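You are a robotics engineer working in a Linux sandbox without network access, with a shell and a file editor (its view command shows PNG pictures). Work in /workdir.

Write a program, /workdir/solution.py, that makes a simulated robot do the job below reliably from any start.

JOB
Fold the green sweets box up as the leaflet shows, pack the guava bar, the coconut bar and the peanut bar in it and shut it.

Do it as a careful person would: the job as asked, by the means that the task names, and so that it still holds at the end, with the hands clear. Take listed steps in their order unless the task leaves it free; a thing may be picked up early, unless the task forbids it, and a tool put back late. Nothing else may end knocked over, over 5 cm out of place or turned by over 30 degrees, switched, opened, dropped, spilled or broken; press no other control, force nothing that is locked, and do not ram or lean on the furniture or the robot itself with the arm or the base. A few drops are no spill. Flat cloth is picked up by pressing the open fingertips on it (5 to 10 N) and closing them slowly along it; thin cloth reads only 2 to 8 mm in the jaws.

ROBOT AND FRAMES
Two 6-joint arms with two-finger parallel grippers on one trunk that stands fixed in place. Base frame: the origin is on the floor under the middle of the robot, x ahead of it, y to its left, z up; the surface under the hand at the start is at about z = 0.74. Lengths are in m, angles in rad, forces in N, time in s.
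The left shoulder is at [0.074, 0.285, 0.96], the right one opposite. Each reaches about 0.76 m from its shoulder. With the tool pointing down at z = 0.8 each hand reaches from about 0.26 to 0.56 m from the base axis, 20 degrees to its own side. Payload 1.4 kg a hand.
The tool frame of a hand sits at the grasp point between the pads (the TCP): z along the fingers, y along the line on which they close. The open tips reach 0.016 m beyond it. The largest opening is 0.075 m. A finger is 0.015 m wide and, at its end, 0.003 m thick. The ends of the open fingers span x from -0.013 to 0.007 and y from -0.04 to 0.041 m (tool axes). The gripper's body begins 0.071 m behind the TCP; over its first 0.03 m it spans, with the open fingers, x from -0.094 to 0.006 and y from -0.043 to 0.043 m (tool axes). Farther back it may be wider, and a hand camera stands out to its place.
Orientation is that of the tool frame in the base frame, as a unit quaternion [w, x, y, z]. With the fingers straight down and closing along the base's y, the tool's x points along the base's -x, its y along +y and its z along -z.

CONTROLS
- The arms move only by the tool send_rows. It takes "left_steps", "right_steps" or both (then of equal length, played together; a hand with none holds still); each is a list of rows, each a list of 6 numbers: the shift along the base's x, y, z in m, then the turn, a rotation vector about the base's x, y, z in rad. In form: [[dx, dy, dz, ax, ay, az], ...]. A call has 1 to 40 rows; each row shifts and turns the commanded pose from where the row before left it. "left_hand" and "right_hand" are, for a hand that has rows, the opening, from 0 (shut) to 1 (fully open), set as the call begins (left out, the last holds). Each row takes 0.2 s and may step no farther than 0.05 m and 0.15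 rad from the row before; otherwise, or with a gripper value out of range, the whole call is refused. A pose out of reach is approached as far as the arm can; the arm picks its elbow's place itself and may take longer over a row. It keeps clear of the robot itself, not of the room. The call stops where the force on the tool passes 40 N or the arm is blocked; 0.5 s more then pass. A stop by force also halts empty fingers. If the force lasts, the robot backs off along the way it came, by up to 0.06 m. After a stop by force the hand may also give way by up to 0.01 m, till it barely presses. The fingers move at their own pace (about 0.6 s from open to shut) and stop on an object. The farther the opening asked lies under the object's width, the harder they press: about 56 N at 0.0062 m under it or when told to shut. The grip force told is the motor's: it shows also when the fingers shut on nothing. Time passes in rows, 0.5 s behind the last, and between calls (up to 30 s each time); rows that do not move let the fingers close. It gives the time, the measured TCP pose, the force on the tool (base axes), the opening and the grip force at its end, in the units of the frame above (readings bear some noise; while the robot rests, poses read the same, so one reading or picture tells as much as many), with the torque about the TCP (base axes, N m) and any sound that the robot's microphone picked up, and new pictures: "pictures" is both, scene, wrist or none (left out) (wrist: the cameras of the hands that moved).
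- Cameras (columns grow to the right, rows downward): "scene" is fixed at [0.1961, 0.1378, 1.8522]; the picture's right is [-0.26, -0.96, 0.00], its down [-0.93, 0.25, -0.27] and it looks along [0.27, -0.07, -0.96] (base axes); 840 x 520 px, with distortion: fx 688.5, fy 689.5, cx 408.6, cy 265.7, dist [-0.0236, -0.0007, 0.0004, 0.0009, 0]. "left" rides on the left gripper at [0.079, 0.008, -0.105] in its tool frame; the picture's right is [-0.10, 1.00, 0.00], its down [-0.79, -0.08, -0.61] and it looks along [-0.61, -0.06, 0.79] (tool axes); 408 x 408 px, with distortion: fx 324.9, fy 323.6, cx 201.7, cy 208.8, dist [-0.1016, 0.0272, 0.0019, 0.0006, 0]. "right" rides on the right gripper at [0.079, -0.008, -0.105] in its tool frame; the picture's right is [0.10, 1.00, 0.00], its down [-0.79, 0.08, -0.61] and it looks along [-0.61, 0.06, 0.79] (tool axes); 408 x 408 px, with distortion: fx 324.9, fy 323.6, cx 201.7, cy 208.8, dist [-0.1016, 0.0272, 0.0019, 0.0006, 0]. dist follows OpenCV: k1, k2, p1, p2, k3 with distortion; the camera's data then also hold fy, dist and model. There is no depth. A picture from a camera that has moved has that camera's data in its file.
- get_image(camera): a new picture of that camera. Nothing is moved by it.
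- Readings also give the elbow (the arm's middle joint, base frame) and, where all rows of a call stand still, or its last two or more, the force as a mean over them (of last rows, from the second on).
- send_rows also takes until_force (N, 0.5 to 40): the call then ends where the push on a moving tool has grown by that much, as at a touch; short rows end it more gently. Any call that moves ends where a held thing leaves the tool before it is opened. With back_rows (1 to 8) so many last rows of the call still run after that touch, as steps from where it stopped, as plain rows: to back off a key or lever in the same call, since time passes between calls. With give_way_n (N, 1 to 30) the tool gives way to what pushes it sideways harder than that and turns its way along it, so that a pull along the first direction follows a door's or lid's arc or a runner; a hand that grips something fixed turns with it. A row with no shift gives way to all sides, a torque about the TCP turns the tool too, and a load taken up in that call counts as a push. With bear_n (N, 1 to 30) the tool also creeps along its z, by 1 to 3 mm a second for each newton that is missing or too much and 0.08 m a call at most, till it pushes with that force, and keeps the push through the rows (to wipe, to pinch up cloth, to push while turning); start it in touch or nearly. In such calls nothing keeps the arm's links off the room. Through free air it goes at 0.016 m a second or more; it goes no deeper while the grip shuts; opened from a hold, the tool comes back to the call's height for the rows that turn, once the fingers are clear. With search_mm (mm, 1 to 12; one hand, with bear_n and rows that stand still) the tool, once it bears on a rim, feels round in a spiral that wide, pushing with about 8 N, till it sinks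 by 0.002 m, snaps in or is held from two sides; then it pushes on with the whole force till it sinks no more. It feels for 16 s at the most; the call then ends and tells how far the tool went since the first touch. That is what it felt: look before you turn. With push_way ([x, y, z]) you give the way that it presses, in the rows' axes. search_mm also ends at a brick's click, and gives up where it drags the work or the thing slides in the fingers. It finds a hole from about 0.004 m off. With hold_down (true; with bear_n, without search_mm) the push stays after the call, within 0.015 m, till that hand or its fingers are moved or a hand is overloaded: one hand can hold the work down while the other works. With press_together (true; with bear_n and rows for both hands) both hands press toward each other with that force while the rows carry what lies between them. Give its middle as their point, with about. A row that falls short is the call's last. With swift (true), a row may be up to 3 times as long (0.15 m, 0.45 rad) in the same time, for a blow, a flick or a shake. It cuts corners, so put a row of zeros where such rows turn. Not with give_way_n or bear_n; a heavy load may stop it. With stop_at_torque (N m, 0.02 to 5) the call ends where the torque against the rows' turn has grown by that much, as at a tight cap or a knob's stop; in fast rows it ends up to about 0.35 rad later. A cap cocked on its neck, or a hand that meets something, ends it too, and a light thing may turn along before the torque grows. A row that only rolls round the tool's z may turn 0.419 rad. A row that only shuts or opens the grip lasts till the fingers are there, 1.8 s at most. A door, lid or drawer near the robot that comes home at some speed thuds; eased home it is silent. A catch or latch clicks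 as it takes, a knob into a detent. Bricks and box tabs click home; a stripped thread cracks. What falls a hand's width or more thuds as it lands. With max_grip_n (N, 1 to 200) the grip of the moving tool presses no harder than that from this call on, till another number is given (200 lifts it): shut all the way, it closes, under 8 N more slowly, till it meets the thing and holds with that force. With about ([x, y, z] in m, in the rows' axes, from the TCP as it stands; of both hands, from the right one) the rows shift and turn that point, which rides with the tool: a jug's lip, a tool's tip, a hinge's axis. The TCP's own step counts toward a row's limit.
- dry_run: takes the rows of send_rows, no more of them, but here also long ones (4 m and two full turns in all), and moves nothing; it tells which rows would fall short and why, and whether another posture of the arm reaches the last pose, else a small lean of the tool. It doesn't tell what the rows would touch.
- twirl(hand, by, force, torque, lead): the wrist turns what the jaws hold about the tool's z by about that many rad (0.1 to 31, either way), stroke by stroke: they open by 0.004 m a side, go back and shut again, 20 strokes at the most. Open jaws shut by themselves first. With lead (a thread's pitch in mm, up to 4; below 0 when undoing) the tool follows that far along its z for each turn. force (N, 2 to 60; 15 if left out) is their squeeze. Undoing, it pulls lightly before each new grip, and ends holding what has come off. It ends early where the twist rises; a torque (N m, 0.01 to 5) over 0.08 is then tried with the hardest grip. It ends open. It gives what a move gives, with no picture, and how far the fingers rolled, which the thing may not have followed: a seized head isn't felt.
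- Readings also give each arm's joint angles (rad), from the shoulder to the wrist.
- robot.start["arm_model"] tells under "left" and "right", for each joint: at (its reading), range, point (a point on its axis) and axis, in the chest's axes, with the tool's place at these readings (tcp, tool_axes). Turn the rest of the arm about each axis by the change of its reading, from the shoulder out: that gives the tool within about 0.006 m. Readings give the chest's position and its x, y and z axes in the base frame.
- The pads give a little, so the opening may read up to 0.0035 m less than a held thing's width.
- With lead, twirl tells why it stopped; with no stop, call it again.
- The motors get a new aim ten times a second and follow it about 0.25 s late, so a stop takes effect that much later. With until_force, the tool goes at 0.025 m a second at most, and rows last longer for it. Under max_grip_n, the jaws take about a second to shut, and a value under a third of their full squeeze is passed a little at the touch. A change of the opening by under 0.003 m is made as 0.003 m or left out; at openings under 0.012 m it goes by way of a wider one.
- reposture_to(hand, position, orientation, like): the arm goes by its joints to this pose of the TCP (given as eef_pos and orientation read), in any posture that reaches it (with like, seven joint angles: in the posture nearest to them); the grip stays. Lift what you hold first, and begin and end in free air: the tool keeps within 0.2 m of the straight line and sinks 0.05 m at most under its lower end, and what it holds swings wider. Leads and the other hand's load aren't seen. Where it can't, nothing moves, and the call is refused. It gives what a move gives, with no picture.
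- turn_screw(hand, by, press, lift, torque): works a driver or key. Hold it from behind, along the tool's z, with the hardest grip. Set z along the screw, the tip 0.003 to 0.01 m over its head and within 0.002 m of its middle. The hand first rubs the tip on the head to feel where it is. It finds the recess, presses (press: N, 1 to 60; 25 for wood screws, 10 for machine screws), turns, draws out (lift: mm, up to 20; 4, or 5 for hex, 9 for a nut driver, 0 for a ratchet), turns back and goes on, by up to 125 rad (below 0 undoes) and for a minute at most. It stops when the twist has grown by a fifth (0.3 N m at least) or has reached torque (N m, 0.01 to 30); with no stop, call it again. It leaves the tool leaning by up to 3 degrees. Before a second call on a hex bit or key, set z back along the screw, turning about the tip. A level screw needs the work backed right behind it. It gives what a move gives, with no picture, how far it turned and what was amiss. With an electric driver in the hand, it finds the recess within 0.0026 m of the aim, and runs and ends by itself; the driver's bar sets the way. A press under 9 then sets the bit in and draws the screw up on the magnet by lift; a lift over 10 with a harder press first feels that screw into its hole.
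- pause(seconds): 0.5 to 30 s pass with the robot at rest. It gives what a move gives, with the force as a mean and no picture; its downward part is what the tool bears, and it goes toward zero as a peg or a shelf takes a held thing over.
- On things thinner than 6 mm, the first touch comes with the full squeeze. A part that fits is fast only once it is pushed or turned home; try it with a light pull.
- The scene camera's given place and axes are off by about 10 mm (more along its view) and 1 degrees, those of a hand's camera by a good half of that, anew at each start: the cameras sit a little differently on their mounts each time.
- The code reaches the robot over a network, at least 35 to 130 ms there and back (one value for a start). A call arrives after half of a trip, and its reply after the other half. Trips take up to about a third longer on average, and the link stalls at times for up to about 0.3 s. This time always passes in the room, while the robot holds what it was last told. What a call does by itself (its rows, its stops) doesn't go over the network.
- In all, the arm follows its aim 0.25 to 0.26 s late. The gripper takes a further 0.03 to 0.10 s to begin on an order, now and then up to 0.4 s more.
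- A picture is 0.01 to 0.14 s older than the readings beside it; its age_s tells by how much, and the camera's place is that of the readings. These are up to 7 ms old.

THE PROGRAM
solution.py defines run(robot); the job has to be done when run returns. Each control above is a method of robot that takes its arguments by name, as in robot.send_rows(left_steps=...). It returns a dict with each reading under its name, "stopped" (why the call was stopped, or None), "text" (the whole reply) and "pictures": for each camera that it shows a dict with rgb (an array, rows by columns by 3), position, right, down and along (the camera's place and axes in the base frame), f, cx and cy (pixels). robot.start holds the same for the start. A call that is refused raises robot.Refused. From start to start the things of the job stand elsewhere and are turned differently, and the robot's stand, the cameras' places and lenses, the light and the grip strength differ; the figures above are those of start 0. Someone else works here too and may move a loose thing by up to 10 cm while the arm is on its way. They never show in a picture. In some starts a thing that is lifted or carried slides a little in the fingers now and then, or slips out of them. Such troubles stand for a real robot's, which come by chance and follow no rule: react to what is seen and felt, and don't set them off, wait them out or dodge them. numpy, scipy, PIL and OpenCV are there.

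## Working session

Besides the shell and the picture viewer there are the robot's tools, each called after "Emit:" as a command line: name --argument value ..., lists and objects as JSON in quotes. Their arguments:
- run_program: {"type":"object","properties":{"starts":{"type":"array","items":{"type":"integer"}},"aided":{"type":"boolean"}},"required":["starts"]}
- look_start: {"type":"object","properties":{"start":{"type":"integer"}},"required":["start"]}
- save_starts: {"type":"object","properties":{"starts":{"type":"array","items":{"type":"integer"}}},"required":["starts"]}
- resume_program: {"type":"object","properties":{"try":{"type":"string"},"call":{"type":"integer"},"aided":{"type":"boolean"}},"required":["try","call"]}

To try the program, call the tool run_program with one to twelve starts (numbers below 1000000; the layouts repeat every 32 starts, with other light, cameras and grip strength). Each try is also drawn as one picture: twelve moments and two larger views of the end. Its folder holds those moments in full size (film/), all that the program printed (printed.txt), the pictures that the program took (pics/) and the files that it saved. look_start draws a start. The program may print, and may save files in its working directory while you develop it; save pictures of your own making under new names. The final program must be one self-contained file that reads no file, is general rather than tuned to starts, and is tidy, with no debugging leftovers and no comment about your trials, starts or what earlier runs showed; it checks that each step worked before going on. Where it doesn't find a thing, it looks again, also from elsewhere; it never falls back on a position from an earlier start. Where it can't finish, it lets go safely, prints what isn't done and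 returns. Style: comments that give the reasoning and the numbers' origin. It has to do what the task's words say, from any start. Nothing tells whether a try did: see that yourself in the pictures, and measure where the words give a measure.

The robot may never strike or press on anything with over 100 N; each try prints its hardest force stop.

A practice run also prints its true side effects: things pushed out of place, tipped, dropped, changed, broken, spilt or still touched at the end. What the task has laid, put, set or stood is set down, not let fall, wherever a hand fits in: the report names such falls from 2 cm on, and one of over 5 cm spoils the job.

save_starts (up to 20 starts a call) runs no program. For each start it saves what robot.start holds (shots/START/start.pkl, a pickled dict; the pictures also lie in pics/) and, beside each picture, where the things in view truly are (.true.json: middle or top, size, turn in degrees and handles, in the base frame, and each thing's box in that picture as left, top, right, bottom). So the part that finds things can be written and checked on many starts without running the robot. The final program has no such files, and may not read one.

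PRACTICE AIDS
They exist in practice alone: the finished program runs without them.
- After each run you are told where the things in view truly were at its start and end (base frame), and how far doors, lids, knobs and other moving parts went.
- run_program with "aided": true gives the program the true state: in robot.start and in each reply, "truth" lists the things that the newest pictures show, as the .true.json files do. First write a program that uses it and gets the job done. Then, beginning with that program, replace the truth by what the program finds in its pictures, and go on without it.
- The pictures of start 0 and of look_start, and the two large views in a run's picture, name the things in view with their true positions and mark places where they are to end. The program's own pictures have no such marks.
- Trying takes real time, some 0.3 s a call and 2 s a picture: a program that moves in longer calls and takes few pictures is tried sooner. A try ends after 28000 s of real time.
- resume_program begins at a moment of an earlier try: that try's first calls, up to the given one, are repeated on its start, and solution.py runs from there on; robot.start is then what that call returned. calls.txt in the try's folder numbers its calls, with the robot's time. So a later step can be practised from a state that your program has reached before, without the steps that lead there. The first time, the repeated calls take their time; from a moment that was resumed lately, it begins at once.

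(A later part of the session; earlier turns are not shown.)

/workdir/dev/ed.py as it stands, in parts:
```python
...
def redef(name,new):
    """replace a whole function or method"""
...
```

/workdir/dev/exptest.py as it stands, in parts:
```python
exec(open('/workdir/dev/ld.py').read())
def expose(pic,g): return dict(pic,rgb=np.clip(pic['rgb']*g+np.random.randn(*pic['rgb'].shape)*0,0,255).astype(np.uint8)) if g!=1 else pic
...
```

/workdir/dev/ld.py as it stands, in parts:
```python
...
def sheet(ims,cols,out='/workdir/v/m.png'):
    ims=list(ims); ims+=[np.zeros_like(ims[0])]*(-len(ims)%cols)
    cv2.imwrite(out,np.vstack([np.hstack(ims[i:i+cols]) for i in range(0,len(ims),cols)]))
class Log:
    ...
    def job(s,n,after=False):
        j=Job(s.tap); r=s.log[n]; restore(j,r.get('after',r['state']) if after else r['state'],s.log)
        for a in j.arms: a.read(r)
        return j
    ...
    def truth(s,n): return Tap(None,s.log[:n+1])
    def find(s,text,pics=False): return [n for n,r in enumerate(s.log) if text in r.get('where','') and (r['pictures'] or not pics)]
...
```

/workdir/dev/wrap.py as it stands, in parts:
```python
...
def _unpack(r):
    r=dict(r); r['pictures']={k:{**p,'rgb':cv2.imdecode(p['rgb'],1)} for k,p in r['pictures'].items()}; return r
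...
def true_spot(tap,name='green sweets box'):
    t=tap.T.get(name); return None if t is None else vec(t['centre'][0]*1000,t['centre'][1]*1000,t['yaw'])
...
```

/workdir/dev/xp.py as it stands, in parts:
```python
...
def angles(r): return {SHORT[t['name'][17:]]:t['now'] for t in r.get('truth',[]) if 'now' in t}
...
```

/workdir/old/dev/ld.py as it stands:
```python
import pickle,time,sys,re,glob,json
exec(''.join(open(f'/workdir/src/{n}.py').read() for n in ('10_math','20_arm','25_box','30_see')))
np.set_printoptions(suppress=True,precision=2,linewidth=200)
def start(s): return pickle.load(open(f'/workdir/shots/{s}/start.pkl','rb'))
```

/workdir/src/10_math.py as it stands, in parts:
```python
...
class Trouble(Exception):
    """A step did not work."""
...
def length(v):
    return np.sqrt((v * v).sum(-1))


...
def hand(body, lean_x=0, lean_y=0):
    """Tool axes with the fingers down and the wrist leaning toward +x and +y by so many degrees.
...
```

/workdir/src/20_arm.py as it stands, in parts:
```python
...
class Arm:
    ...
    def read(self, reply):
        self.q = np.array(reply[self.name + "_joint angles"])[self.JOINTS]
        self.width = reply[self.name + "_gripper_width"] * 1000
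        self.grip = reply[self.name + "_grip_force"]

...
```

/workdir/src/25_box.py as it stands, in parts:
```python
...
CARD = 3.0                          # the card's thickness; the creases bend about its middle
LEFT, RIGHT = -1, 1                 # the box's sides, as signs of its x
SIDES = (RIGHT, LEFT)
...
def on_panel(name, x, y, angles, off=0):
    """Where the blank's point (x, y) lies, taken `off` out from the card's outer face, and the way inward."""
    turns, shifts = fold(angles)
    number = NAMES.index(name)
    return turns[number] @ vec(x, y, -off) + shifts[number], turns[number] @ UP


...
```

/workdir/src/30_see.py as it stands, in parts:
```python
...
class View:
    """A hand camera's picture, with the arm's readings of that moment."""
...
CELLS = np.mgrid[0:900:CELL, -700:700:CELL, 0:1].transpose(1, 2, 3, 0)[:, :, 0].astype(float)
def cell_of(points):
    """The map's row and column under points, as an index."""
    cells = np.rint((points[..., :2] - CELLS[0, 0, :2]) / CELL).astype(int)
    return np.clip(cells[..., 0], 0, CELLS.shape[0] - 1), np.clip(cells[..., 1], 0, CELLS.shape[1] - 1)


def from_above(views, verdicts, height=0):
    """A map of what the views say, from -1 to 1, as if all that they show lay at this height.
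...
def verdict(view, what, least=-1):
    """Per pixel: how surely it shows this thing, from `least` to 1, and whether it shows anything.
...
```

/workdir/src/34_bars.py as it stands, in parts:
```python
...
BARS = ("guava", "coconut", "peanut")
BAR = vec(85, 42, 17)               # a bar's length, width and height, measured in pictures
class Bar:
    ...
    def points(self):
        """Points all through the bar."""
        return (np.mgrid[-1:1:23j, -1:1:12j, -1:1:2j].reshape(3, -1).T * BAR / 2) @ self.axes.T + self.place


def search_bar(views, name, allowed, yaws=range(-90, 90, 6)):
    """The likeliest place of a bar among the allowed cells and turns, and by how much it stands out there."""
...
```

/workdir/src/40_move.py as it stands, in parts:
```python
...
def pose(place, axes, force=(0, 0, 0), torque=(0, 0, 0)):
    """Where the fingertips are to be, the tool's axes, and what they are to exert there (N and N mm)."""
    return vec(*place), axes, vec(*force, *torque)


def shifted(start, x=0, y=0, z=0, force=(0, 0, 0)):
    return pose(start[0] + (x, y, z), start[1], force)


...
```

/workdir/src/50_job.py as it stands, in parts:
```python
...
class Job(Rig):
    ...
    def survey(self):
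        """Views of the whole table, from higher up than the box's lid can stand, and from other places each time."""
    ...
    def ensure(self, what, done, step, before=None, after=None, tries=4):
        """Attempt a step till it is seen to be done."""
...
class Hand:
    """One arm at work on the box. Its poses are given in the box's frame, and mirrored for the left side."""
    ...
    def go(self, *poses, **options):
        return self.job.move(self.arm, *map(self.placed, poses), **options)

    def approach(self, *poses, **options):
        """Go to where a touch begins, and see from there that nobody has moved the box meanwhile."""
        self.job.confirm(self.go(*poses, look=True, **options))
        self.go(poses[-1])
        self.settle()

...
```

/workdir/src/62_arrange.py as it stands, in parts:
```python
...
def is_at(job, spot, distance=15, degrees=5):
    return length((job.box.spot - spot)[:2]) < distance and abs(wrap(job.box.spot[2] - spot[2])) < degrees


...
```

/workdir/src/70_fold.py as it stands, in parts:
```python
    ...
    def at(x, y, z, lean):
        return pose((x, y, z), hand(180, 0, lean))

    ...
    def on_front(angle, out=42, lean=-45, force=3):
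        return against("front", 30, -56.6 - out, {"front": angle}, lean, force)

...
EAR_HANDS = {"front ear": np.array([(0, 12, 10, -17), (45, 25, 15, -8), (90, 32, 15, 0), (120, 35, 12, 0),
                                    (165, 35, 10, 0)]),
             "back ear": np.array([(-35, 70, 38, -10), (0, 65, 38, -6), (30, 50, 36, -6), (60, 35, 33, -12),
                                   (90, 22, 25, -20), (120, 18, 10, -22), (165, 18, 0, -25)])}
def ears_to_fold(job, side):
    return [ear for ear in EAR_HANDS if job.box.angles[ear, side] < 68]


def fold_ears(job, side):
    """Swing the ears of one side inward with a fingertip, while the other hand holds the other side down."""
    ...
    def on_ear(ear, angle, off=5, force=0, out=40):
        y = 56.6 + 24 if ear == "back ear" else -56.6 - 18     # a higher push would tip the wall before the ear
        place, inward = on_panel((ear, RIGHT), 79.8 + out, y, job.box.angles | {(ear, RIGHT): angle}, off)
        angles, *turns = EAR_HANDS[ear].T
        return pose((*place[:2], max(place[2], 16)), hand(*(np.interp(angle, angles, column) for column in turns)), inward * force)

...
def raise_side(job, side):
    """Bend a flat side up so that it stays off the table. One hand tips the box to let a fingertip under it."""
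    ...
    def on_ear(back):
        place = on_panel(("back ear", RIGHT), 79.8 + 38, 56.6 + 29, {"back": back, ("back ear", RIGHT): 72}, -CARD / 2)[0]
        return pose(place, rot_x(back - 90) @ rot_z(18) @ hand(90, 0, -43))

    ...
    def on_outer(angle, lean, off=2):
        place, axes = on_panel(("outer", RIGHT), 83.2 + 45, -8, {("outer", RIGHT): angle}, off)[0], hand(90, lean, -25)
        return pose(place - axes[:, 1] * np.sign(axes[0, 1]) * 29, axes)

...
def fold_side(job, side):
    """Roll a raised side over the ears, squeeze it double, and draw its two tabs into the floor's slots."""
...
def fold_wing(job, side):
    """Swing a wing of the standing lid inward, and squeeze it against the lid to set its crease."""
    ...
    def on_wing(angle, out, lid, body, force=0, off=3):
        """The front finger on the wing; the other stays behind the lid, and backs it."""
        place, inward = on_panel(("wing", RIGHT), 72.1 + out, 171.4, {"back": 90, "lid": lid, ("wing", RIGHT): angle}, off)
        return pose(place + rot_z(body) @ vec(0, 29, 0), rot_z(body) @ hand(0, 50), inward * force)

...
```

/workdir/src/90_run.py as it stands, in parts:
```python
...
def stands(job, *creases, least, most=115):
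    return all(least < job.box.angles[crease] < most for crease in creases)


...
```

View /workdir/v/leaf.png

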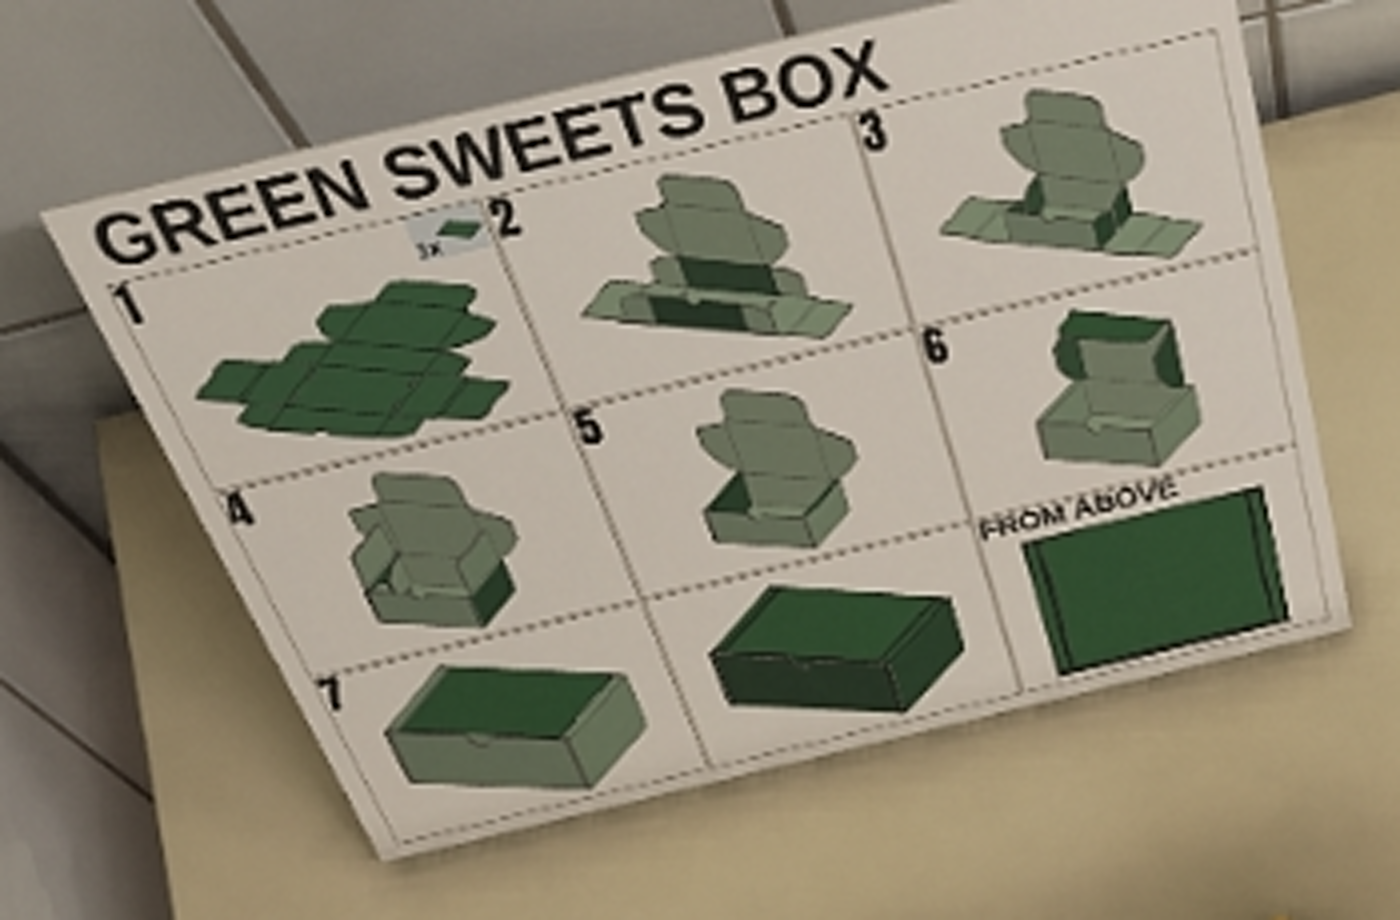

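```bash
cd /workdir && cat > src/00_head.py <<'E'
"""Fold the green sweets box up as its leaflet shows, pack the three bars in it, and shut it.

The leaflet's order: the front and back walls go up; their four ears go in; each side wall goes up, over
the ears and down inside till its tabs click into the floor; the lid's wings and tuck flap go in; the lid
goes down. The bars are packed while the box stands open.

The arms are soft and read their poses a few degrees wrong. So the flat blank, whose size is known, first
serves to calibrate them. From then on a model of the box, with all its creases, is fitted to the hand
cameras' pictures before and after each step, and a step is repeated till it is seen to be done.

Lengths are in mm, forces in N and angles in degrees (the joints' in rad). z counts from the table's top.
"""

E
dev/e <<'E'
rep('''

    def margin(self, q):
        """How far the tightest joint is from where it may go (rad)."""
        return np.minimum(q - self.limits[0], self.limits[1] - q).min()
''','\n')
rep('''                    told = {arm: command + (arm.command - command) / left for arm, (*_, command) in stages[-1][1].items()}
''','''                    told = {arm: last + (arm.command - last) / left for arm, (*_, last) in stages[-1][1].items()}
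''')
rep('''        bare = ndimage.binary_opening(from_above(views, [verdict(view, "table") for view in views]) > 0, np.ones((4, 4)))
''','''        votes = from_above(views, [verdict(view, "table") for view in views])
        bare = ndimage.binary_opening(votes > 0, np.ones((4, 4)))
''')
rep('''    now, job.working = job.box.angles, {"front": 88, "back": 82, "lid": 0, "tuck": 18} | {("front ear", s): -25 for s in SIDES}
    left, right = Hand(job, job.left), Hand(job, job.right)
''','''    left, right, now = Hand(job, job.left), Hand(job, job.right), job.box.angles
    job.working = {"front": 88, "back": 82, "lid": 0, "tuck": 18} | {("front ear", side): -25 for side in SIDES}
''')
rep('''    left.go(on_front(24, 52, -48, 2), *(on_front(angle, 45) for angle in (38, 50, 70, 90)), *map(on_front, (110, 130, 150, 165)),
            on_front(175, 35, -52, 10), step=10)
''','''    left.go(on_front(24, 52, -48, 2), *(on_front(angle, 45) for angle in (38, 50, 70, 90)),
            *map(on_front, (110, 130, 150, 165)), on_front(175, 35, -52, 10), step=10)
''')
rep('''    left.go(on_front(145, force=4), *(on_front(angle, force=0) for angle in (120, 95, 70)), at(30, -110, 80, -40), step=12)
''','''    left.go(on_front(145, force=4), *(on_front(angle, force=0) for angle in (120, 95, 70)), at(30, -110, 80, -40),
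            step=12)
''')
rep('''    job.working = {(ear, side): 90 for ear in EAR_HANDS} | {wall: job.box.angles[wall] - 8 for wall in ("front", "back")}
''','''    job.working = {(ear, side): 90 for ear in EAR_HANDS}
    job.working |= {wall: job.box.angles[wall] - 8 for wall in ("front", "back")}      # the push tips them outward
''')
rep('''        return pose((*place[:2], max(place[2], 16)), hand(*(np.interp(angle, angles, column) for column in turns)), inward * force)
''','''        axes = hand(*(np.interp(angle, angles, column) for column in turns))
        return pose((*place[:2], max(place[2], 16)), axes, inward * force)
''')
rep('''        worker.go(*(on_ear(ear, angle, force=1.5 + angle / 100) for angle in (-15, 0, 20, 45, 70, 90, 110, 130, 145, 155)),
                  step=10, wait=15)
''','''        swing = (-15, 0, 20, 45, 70, 90, 110, 130, 145, 155)
        worker.go(*(on_ear(ear, angle, force=1.5 + angle / 100) for angle in swing), step=10, wait=15)
''')
rep('''    worker.go(*(shifted(key) for key in rising[1::-1]), pose((215, -8, 50), low), pose((255, -22, 110), low), step=20)
''' ,'''    worker.go(*map(shifted, rising[1::-1]), pose((215, -8, 50), low), pose((255, -22, 110), low), step=20)
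''')
rep('''        place = on_panel(("back ear", RIGHT), 79.8 + 38, 56.6 + 29, {"back": back, ("back ear", RIGHT): 72}, -CARD / 2)[0]
''','''        angles = {"back": back, ("back ear", RIGHT): 72}
        place = on_panel(("back ear", RIGHT), 79.8 + 38, 56.6 + 29, angles, -CARD / 2)[0]
''')
rep('''        worker.approach(shifted(on_outer(first, 45, 12), x=40, z=80), shifted(on_outer(first, 45, 12), x=20), opening=58)
''','''        outside = on_outer(first, 45, 12)
        worker.approach(shifted(outside, x=40, z=80), shifted(outside, x=20), opening=58)
''')
rep('''        place, inward = on_panel(("wing", RIGHT), 72.1 + out, 171.4, {"back": 90, "lid": lid, ("wing", RIGHT): angle}, off)
''','''        angles = {"back": 90, "lid": lid, ("wing", RIGHT): angle}
        place, inward = on_panel(("wing", RIGHT), 72.1 + out, 171.4, angles, off)
''')
rep('''        return pose(on_panel("lid", 72.1 - inward, 171.4, {"back": 90, "lid": -2}, 2)[0] - (0, opening / 2, 0), hand(0, 50))
''','''        place = on_panel("lid", 72.1 - inward, 171.4, {"back": 90, "lid": -2}, 2)[0]
        return pose(place - (0, opening / 2, 0), hand(0, 50))
''')
rep('''    worker.approach(pose((175, 0, 130), outside[1]), pose((165, outside[0][1] - 10, 110), outside[1]), opening=58, step=25)
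''','''    aside = pose((175, 0, 130), outside[1])
    worker.approach(aside, pose((165, outside[0][1] - 10, 110), outside[1]), opening=58, step=25)
''')
rep('''    worker.go(on_wing(0, 44, -2, 10), on_wing(20, 44, 10, 12, 1.5), on_wing(45, 40, 11, 10, 2), on_wing(70, 37, 6, 3, 2.5),
              on_wing(90, 35, 0, 0, 2.5), on_wing(110, 35, -3, 0, 2.5), on_wing(125, 36, -4, 0, 2.5), step=10)
''','''    worker.go(on_wing(0, 44, -2, 10), on_wing(20, 44, 10, 12, 1.5), on_wing(45, 40, 11, 10, 2),
              on_wing(70, 37, 6, 3, 2.5), on_wing(90, 35, 0, 0, 2.5), on_wing(110, 35, -3, 0, 2.5),
              on_wing(125, 36, -4, 0, 2.5), step=10)
''')
rep('''    worker.go(pose((170, 50, 130), outside[1]), pose((175, 0, 130), outside[1]))
''','''    worker.go(shifted(aside, -5, 50), aside)
''')
rep('''def stands(job, *creases, least, most=115):
    return all(least < job.box.angles[crease] < most for crease in creases)
''','''def stands(job, *creases, least):
    """Whether these creases are seen bent by at least so much. None rests beyond 115 degrees unless it is caught."""
    return all(least < job.box.angles[crease] < 115 for crease in creases)
''')
rep('''    job.ensure("set the box straight", lambda: is_at(job, job.lengthwise, 24, 7) or job.box.angles["lid"] > 20, carry_box)
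''','''    job.ensure("set the box straight", lambda: is_at(job, job.lengthwise, 24, 7) or job.box.angles["lid"] > 20,
               carry_box)
''')
rep('''        job.ensure("fold the ears in", lambda: not ears_to_fold(job, side), lambda job: fold_ears(job, side), set_straight)
''','''        job.ensure("fold the ears in", lambda: not ears_to_fold(job, side),
                   lambda job: fold_ears(job, side), before=set_straight)
''')
rep('''        job.ensure("raise a side", lambda: job.box.angles["outer", side] > 18, lambda job: raise_side(job, side), set_straight)
        job.ensure("fold a side wall", lambda: ("outer", side) in job.locked, lambda job: fold_side(job, side), set_straight)
''','''        job.ensure("raise a side", lambda: job.box.angles["outer", side] > 18,
                   lambda job: raise_side(job, side), before=set_straight)
        job.ensure("fold a side wall", lambda: ("outer", side) in job.locked,
                   lambda job: fold_side(job, side), before=set_straight)
''')
rep('''        job.ensure("fold a wing in", lambda: stands(job, ("wing", side), least=78), lambda job: fold_wing(job, side), set_straight)
    job.ensure("shut the lid", shut, step, set_straight, tries=8)
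''','''        job.ensure("fold a wing in", lambda: stands(job, ("wing", side), least=78),
                   lambda job: fold_wing(job, side), before=set_straight)
    job.ensure("shut the lid", shut, step, before=set_straight, tries=8)
''')
E
awk 'length>120{print FILENAME":"FNR": "length}' src/*.py; cat /tmp/bash_jobs.1000/caeedc66fe7c/stdout
```

```text
(no output)
```

```bash
cd /workdir && cat /tmp/bash_jobs.1000/caeedc66fe7c/stdout /tmp/bash_jobs.1000/caeedc66fe7c/stderr
```

```text
065_start64 g 1.9/0.4/5 c 1.6/1.0/12 p 2.4/0.4/7
065_start66 g 1.9/0.3/15 c 1.9/1.0/14 p 2.3/0.4/17
065_start68 g 2.1/1.4/6 c 2.0/1.2/3 p 2.4/0.5/10
065_start69 g 2.0/0.2/1 c 2.1/1.1/16 p 2.4/0.4/7
065_start70 g 2.0/0.7/13 c 2.1/0.9/21 p 2.4/0.5/9
065_start71 g 2.1/0.3/19 c 2.3/1.2/15 p 2.4/0.5/17
066_start72 g 1.9/0.7/17 c 2.3/1.1/12 p 2.3/0.5/19
066_start73 g 2.0/0.7/13 c 1.9/1.4/12 p 2.2/0.5/16
066_start74 g 2.0/0.3/5 c 1.9/1.3/3 p 2.4/0.5/9
066_start76 g 1.9/0.3/17 c 1.9/1.4/5 p 2.4/0.5/14
066_start80 g 2.0/0.3/23 c 2.0/1.0/24 p 2.3/0.5/22
066_start82 g 2.0/0.1/15 c 1.9/1.6/28 p 2.4/0.4/9
067_start86 g 2.0/0.4/9 c 2.0/1.5/9 p 2.4/0.4/6
067_start88 g 2.1/0.5/18 c 2.0/1.5/30 p 2.4/0.4/29
067_start89 g 0.3/0.3/332 c 2.0/1.2/21 p 0.2/0.1/44
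067_start91 g 1.9/0.1/9 c 1.9/1.5/6 p 2.0/0.5/7
067_start92 g 2.0/0.3/8 c 2.0/1.1/5 p 2.3/0.6/11
067_start93 g 1.9/0.2/10 c 2.1/0.9/7 p 2.2/0.4/8
067_start94 g 2.0/0.2/23 c 2.1/1.4/7 p 2.1/0.5/22
067_start95 g 2.0/0.4/9 c 1.9/1.3/21 p 2.5/0.4/17

real	12m15.150s
user	11m36.824s
sys	0m12.980s
```

```bash
cd /workdir && cat > dev/survset.py <<'E'
exec(open('/workdir/dev/ld.py').read())
def surveys(run,most=9):
    L=Log(run); ns=L.find('survey',True); groups=[ns[i:i+4] for i in range(0,len(ns),4)]
    for g in groups[:most]:
        if len(g)<4 or g[3]-g[0]>6: continue
        j=L.job(g[3],True)
        if not hasattr(j.table,'support') or not j.bars: continue
        views=[]
        for n in g:
            r=_unpack(L.log[n])
            for a in j.arms:
                a.read(r); views.append(View(a,r['pictures'][a.name]))
        yield g[3],j,views,L.truth(g[3])
E
time timeout 500 dev/x <<'E'
exec(open('dev/survset.py').read())
ims=[]
for run in ('066_start82','067_start86','067_start88','067_start91'):
    best=None
    for n,j,views,T in surveys(run):
        if 'coconut' not in j.bars: continue
        in_reach = np.minimum(*(length(CELLS - arm.points[0] * (1, 1, 0)) for arm in j.arms)) < 700
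        ok=in_reach&(j.table.support>15)
        t=true_spot(T,'coconut bar')
        b2,c2=search_bar(views,'coconut',ok&(length(CELLS-t*(1,1,0))>100))
        print(run,n,b2.spot,round(c2,1),j.table.support[cell_of(b2.place)].round(),flush=True)
        if best is None or c2>best[0]: best=c2,b2,views,j
    c2,b2,views,j=best
    votes = from_above(views, [verdict(view, 'coconut', -2) + np.float32((2, 0)) for view in views], BAR[2])
    im=cv2.cvtColor((np.clip(votes/3,0,1)*255).astype(np.uint8),cv2.COLOR_GRAY2BGR); im[(j.table.support>15)&(j.table.support<20)]=(0,255,0)
    i,k=cell_of(b2.place); cv2.circle(im,(int(k),int(i)),14,(0,0,255),1); ims.append(cv2.resize(im[::-1,::-1],None,fx=2,fy=2))
sheet(ims,2)
E
```

```text
066_start82 55 [636. 696.   0.] 1.6 68.0
066_start82 133 [656. 468.  24.] 1.0 16.0
066_start82 352 [660. 488. -90.] 1.0 16.0
067_start86 60 [636. 696.  -6.] 1.4 56.0
067_start86 138 [576. 452.   0.] 0.7 16.0
067_start86 330 [548. 696.  -6.] 1.5 99.0
067_start88 41 [432. 696.  -6.] 1.5 60.0
067_start88 117 [636. 696. -90.] 1.3 154.0
067_start88 306 [636. 696. -90.] 1.3 154.0
067_start91 59 [484. 696. -90.] 1.5 156.0
067_start91 136 [600. 656.  24.] 1.4 160.0
067_start91 343 [512. 664.   6.] 1.3 184.0
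real	0m30.864s
user	0m28.027s
sys	0m1.495s
```

View /workdir/v/m.png

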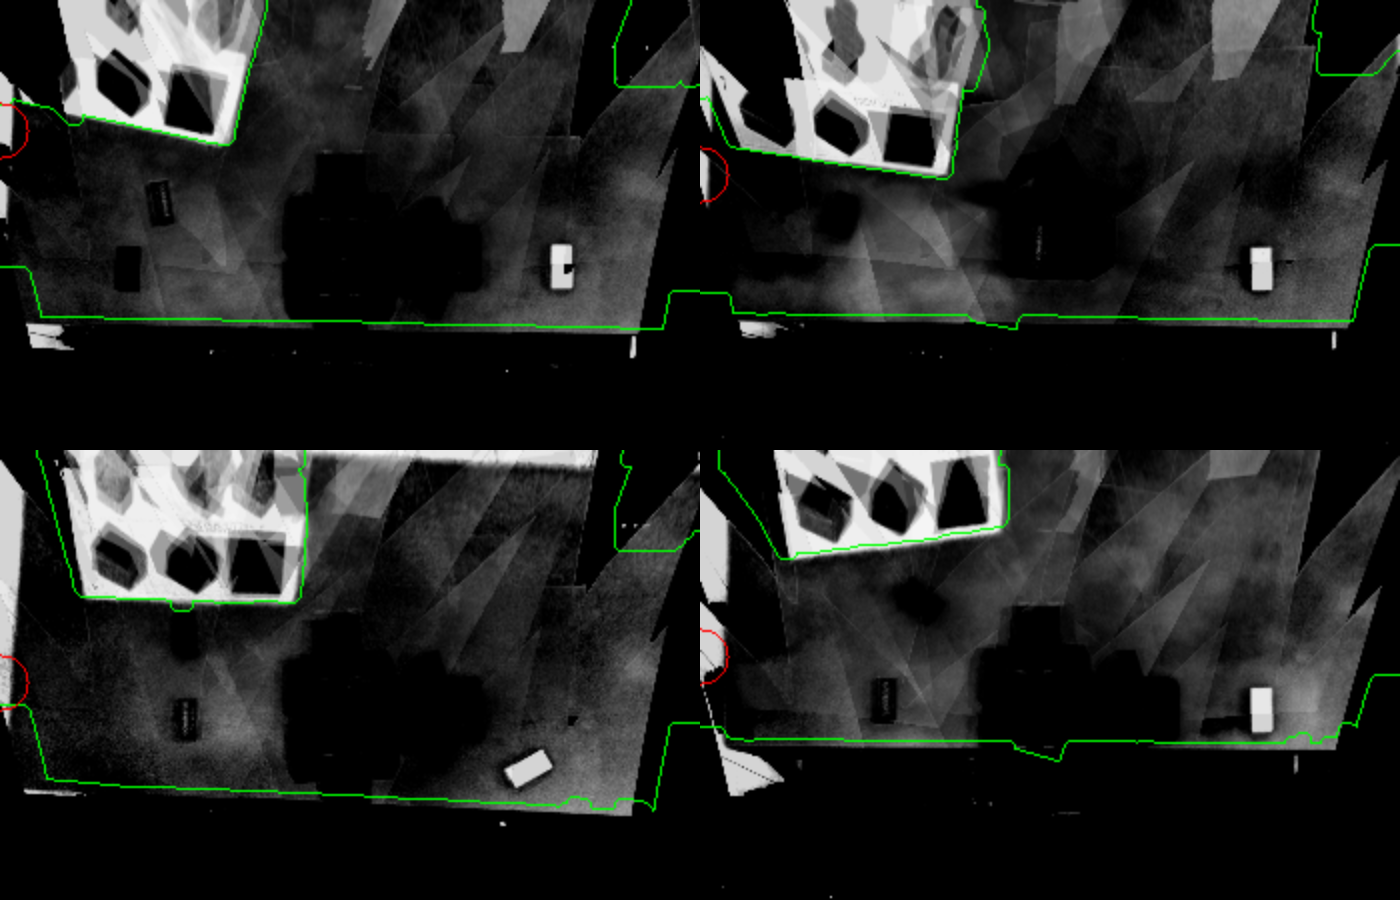

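```bash
cd /workdir && dev/e <<'E'
redef('find_bars','''
    def find_bars(self, views=None):
        """Find the bars that are not yet packed, looking again from elsewhere if need be. Returns the views."""
        for least in (1, 1, 0.6):       # a bar stands out by 1.6 or more, unless a part of it is hidden
            views = views or self.survey()
            unseen = [name for name in BARS if name not in self.packed and self.find_bar(name, views) < least]
            if not unseen:
                return views
            views = None
        raise Trouble(f"the {unseen[0]} bar is not to be seen")

    def find_bar(self, name, views):
        """Note where a bar is likeliest to be, in the box or on the table. Returns by how much it stands out."""
        inside = (np.abs((CELLS - self.box.place) @ self.box.axes)[..., :2] < (65, 45)).all(2) & bool(self.locked)
        bar, contrast = search_bar(views, name, inside)
        if contrast > 1:                # anything else in the box stands out by 0.5 at most
            self.packed[name] = (bar.points() - self.box.place) @ self.box.axes
            self.bars.pop(name, None)
            return contrast
        # At the map's rim, a strip of the floor beside the table may look like a white wrapper.
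        reach = np.minimum(*(length(CELLS - arm.points[0] * (1, 1, 0)) for arm in self.arms))
        on_table = (reach < 700) & (np.abs(CELLS[..., 1]) < 610) & (self.table.support > 15)
        self.bars[name], contrast = search_bar(views, name, on_table)
        return contrast
''')
E
timeout 500 dev/x <<'E'
exec(open('dev/survset.py').read())
for run in ('066_start82','067_start91'):
    for n,j,views,T in surveys(run,4):
        print(run,n,[round(float(j.find_bar(k,views)),1) for k in BARS],{k:b.spot for k,b in j.bars.items()},list(j.packed))
E
```

```text
066_start82 55 [2.2, 1.9, 2.4] {'guava': array([492., 372.,  12.]), 'coconut': array([ 364., -424.,    0.]), 'peanut': array([360., 440.,   0.])} []
066_start82 133 [2.0, 2.2, 2.4] {'guava': array([492., 368.,  12.]), 'coconut': array([ 356., -428.,    0.]), 'peanut': array([360., 436.,   0.])} []
066_start82 352 [2.4, 2.2, 2.4] {'coconut': array([ 356., -428.,    0.]), 'peanut': array([360., 436.,   0.])} ['guava']
067_start91 59 [1.9, 1.9, 2.1] {'guava': array([400., 320.,   0.]), 'coconut': array([ 380., -424.,    0.]), 'peanut': array([600., 248.,  48.])} []
067_start91 136 [2.0, 2.2, 2.1] {'guava': array([396., 320.,   0.]), 'coconut': array([ 376., -424.,    0.]), 'peanut': array([600., 252.,  48.])} []
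067_start91 343 [2.4, 2.1, 2.1] {'coconut': array([ 376., -424.,    0.]), 'peanut': array([596., 252.,  54.])} ['guava']
```

Emit:
run_program --starts '[89,22,72,104,107,109,111,121,122,124,125,97]' --aided true

```text
start 89: the program ran to its end; ended at 1079 s after 447 calls; force stops 1, the hardest at 40 N; side effects: none; picture: runs/080_start89/film.png
truly, at the start (base frame, m): green sweets box middle [0.466, -0.078, 0.741], turned 154.0 degrees; guava bar middle [0.493, 0.378, 0.748], turned -41.0 degrees; green sweets box inside top [0.464, -0.082, 0.743], turned 154.0 degrees; coconut bar middle [0.6, -0.365, 0.748], turned -114.0 degrees; peanut bar middle [0.471, 0.245, 0.748], turned 170.0 degrees; green sweets box right front ear middle [0.411, 0.046, 0.741], turned to -0.0 degrees (shut 90.0, open 0.0); green sweets box right inner wall middle [0.301, 0.003, 0.741], turned to -0.0 degrees (shut 90.0, open 0.0); green sweets box right wall top middle [0.332, -0.012, 0.741], turned to -0.0 degrees (shut 90.0, open 0.0); green sweets box right outer wall middle [0.363, -0.027, 0.741], turned to -0.0 degrees (shut 90.0, open 0.0); green sweets box tuck flap middle [0.352, -0.309, 0.741], turned to -0.0 degrees (shut 90.0, open 0.0); green sweets box front wall middle [0.505, 0.0, 0.741], turned to 0.0 degrees (shut 90.0, open 0.0); green sweets box left lid wing middle [0.474, -0.277, 0.741], turned to 0.0 degrees (shut 90.0, open 0.0); green sweets box right back ear middle [0.334, -0.109, 0.741], turned to 0.0 degrees (shut 90.0, open 0.0); green sweets box lid middle [0.389, -0.235, 0.741], turned to -0.0 degrees (shut 90.0, open 0.0); green sweets box right lid wing middle [0.303, -0.193, 0.741], turned to 0.0 degrees (shut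 90.0, open 0.0); green sweets box left front ear middle [0.599, -0.047, 0.741], turned to -0.0 degrees (shut 90.0, open 0.0)
truly, at the end (base frame, m): green sweets box middle [0.385, -0.018, 0.741], turned -92.0 degrees; guava bar middle [0.391, 0.009, 0.751], turned -2.0 degrees; green sweets box inside top [0.389, -0.018, 0.743], turned -92.0 degrees; coconut bar middle [0.6, -0.365, 0.748], turned -114.0 degrees; peanut bar middle [0.379, 0.488, 0.748], turned -179.0 degrees; green sweets box right lid wing middle [0.441, -0.115, 0.86], turned to 0.2 degrees (shut 90.0, open 0.0); green sweets box right wall top middle [0.383, -0.098, 0.805], turned to 81.2 degrees (shut 90.0, open 0.0); green sweets box left lid wing middle [0.446, 0.076, 0.86], turned to 0.3 degrees (shut 90.0, open 0.0); green sweets box right outer wall middle [0.383, -0.101, 0.773], turned to 89.6 degrees (shut 90.0, open 0.0); green sweets box right inner wall middle [0.383, -0.094, 0.775], turned to 98.1 degrees (shut 90.0, open 0.0); green sweets box left wall top middle [0.387, 0.062, 0.805], turned to 80.7 degrees (shut 90.0, open 0.0); green sweets box left outer wall middle [0.387, 0.066, 0.773], turned to 89.6 degrees (shut 90.0, open 0.0); green sweets box left inner wall middle [0.387, 0.059, 0.775], turned to 98.6 degrees (shut 90.0, open 0.0); green sweets box tuck flap middle [0.437, -0.019, 0.941], turned to 18.1 degrees (shut 90.0, open 0.0)
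truly, parts that move: green sweets box right front ear turns from 90 (shut) to 0 (open) degrees: -0 at the start, -29.3 to 172 on the way, 89.5 at the end; green sweets box right inner wall turns from 90 (shut) to 0 (open) degrees: -0 at the start, -0 to 107.6 on the way, 98.1 at the end; green sweets box right wall top turns from 90 (shut) to 0 (open) degrees: -0 at the start, -0 to 99.1 on the way, 81.2 at the end; green sweets box right outer wall turns from 90 (shut) to 0 (open) degrees: -0 at the start, -1 to 90.4 on the way, 89.6 at the end; green sweets box tuck flap turns from 90 (shut) to 0 (open) degrees: -0 at the start, -0 to 43.8 on the way, 18.1 at the end; green sweets box front wall turns from 90 (shut) to 0 (open) degrees: 0 at the start, 0 to 148.8 on the way, 89.4 at the end; green sweets box left lid wing turns from 90 (shut) to 0 (open) degrees: 0 at the start, 0 to 0.4 on the way, 0.3 at the end; green sweets box right back ear turns from 90 (shut) to 0 (open) degrees: 0 at the start, -23.1 to 160.4 on the way, 89.5 at the end
troubles 7 | Stopped: it did not work to pack the coconut bar. Not done: pack the bars; shut the box.

start 22: the program ran to its end; ended at 1103 s after 495 calls; force stops 0; side effects: none; picture: runs/080_start22/film.png
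truly, at the start (base frame, m): green sweets box middle [0.448, 0.076, 0.741], turned 170.0 degrees; guava bar middle [0.451, 0.253, 0.748], turned -19.0 degrees; green sweets box inside top [0.447, 0.072, 0.743], turned 170.0 degrees; coconut bar middle [0.563, -0.205, 0.748], turned 164.0 degrees; peanut bar middle [0.46, 0.421, 0.748], turned 161.0 degrees; green sweets box right lid wing middle [0.323, -0.079, 0.741], turned to 0.0 degrees (shut 90.0, open 0.0); green sweets box right back ear middle [0.329, 0.01, 0.741], turned to 0.0 degrees (shut 90.0, open 0.0); green sweets box lid middle [0.417, -0.095, 0.741], turned to -0.0 degrees (shut 90.0, open 0.0); green sweets box right wall top middle [0.301, 0.103, 0.741], turned to -0.0 degrees (shut 90.0, open 0.0); green sweets box right inner wall middle [0.267, 0.109, 0.741], turned to -0.0 degrees (shut 90.0, open 0.0); green sweets box right outer wall middle [0.335, 0.097, 0.741], turned to -0.0 degrees (shut 90.0, open 0.0); green sweets box back wall middle [0.432, -0.011, 0.741], turned to -0.0 degrees (shut 90.0, open 0.0); green sweets box tuck flap middle [0.402, -0.177, 0.741], turned to -0.0 degrees (shut 90.0, open 0.0); green sweets box left lid wing middle [0.511, -0.113, 0.741], turned to 0.0 degrees (shut 90.0, open 0.0); green sweets box right front ear middle [0.36, 0.18, 0.741], turned to -0.0 degrees (shut 90.0, open 0.0); green sweets box left back ear middle [0.536, -0.028, 0.741], turned to 0.0 degrees (shut 90.0, open 0.0)
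truly, at the end (base frame, m): green sweets box left wall top middle [0.406, 0.072, 0.805], turned to 80.5 degrees (shut 90.0, open 0.0); green sweets box right wall top middle [0.408, -0.088, 0.805], turned to 80.8 degrees (shut 90.0, open 0.0); green sweets box left outer wall middle [0.406, 0.076, 0.773], turned to 89.6 degrees (shut 90.0, open 0.0); green sweets box left lid wing middle [0.407, 0.065, 0.779], turned to 89.1 degrees (shut 90.0, open 0.0); green sweets box right outer wall middle [0.408, -0.091, 0.773], turned to 89.6 degrees (shut 90.0, open 0.0); green sweets box left inner wall middle [0.406, 0.069, 0.775], turned to 98.8 degrees (shut 90.0, open 0.0); green sweets box right lid wing middle [0.409, -0.08, 0.779], turned to 89.1 degrees (shut 90.0, open 0.0); green sweets box right inner wall middle [0.408, -0.084, 0.775], turned to 98.5 degrees (shut 90.0, open 0.0); green sweets box lid middle [0.407, -0.008, 0.802], turned to 91.2 degrees (shut 90.0, open 0.0); green sweets box front wall middle [0.35, -0.009, 0.773], turned to 89.2 degrees (shut 90.0, open 0.0); green sweets box tuck flap middle [0.353, -0.009, 0.772], turned to 88.4 degrees (shut 90.0, open 0.0); green sweets box back wall middle [0.463, -0.007, 0.773], turned to 91.2 degrees (shut 90.0, open 0.0); leaflet middle [0.669, 0.413, 0.873], turned -96.0 degrees
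truly, parts that move: green sweets box right lid wing turns from 90 (shut) to 0 (open) degrees: 0 at the start, -1.4 to 166 on the way, 89.1 at the end; green sweets box right back ear turns from 90 (shut) to 0 (open) degrees: 0 at the start, -22.4 to 161.9 on the way, 89.5 at the end; green sweets box lid turns from 90 (shut) to 0 (open) degrees: -0 at the start, -12 to 91.2 on the way, 91.2 at the end; green sweets box right wall top turns from 90 (shut) to 0 (open) degrees: -0 at the start, -0.1 to 99.2 on the way, 80.8 at the end; green sweets box right inner wall turns from 90 (shut) to 0 (open) degrees: -0 at the start, -0.1 to 108.7 on the way, 98.5 at the end; green sweets box right outer wall turns from 90 (shut) to 0 (open) degrees: -0 at the start, -0.1 to 90.5 on the way, 89.6 at the end; green sweets box back wall turns from 90 (shut) to 0 (open) degrees: -0 at the start, -0.2 to 146.2 on the way, 91.2 at the end; green sweets box tuck flap turns from 90 (shut) to 0 (open) degrees: -0 at the start, -0 to 132.6 on the way, 88.4 at the end
troubles 0 | The box is folded, packed and shut.

start 72: the program ran to its end; ended at 1124 s after 500 calls; force stops 0; side effects: none; picture: runs/080_start72/film.png
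truly, at the start (base frame, m): green sweets box middle [0.317, -0.024, 0.741], turned -106.0 degrees; guava bar middle [0.271, 0.224, 0.748], turned 150.0 degrees; green sweets box inside top [0.321, -0.025, 0.743], turned -106.0 degrees; coconut bar middle [0.276, -0.314, 0.748], turned 89.0 degrees; peanut bar middle [0.473, 0.197, 0.748], turned -86.0 degrees; green sweets box right outer wall middle [0.286, -0.135, 0.741], turned to -0.0 degrees (shut 90.0, open 0.0); green sweets box right wall top middle [0.276, -0.168, 0.741], turned to 0.0 degrees (shut 90.0, open 0.0); green sweets box right back ear middle [0.372, -0.149, 0.741], turned to 0.0 degrees (shut 90.0, open 0.0); green sweets box right inner wall middle [0.267, -0.201, 0.741], turned to 0.0 degrees (shut 90.0, open 0.0); green sweets box right front ear middle [0.205, -0.102, 0.741], turned to -0.0 degrees (shut 90.0, open 0.0); green sweets box back wall middle [0.402, -0.048, 0.741], turned to -0.0 degrees (shut 90.0, open 0.0); green sweets box front wall middle [0.232, 0.0, 0.741], turned to 0.0 degrees (shut 90.0, open 0.0); green sweets box right lid wing middle [0.459, -0.163, 0.741], turned to 0.0 degrees (shut 90.0, open 0.0); green sweets box left inner wall middle [0.367, 0.153, 0.741], turned to 0.0 degrees (shut 90.0, open 0.0); green sweets box left front ear middle [0.262, 0.1, 0.741], turned to -0.0 degrees (shut 90.0, open 0.0); green sweets box left wall top middle [0.357, 0.12, 0.741], turned to 0.0 degrees (shut 90.0, open 0.0)
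truly, at the end (base frame, m): green sweets box right wall top middle [0.4, -0.104, 0.805], turned to 81.1 degrees (shut 90.0, open 0.0); green sweets box left wall top middle [0.409, 0.057, 0.805], turned to 80.4 degrees (shut 90.0, open 0.0); green sweets box right outer wall middle [0.4, -0.107, 0.773], turned to 89.6 degrees (shut 90.0, open 0.0); green sweets box left outer wall middle [0.409, 0.06, 0.773], turned to 89.6 degrees (shut 90.0, open 0.0); green sweets box left lid wing middle [0.409, 0.049, 0.779], turned to 89.1 degrees (shut 90.0, open 0.0); green sweets box right lid wing middle [0.401, -0.096, 0.779], turned to 89.1 degrees (shut 90.0, open 0.0); green sweets box left inner wall middle [0.409, 0.053, 0.775], turned to 98.8 degrees (shut 90.0, open 0.0); green sweets box right inner wall middle [0.4, -0.1, 0.775], turned to 98.2 degrees (shut 90.0, open 0.0); green sweets box lid middle [0.405, -0.024, 0.802], turned to 91.2 degrees (shut 90.0, open 0.0); green sweets box front wall middle [0.348, -0.02, 0.773], turned to 89.3 degrees (shut 90.0, open 0.0); green sweets box tuck flap middle [0.351, -0.021, 0.772], turned to 88.4 degrees (shut 90.0, open 0.0); green sweets box back wall middle [0.46, -0.027, 0.773], turned to 91.1 degrees (shut 90.0, open 0.0); leaflet middle [0.718, 0.27, 0.873], turned -88.0 degrees
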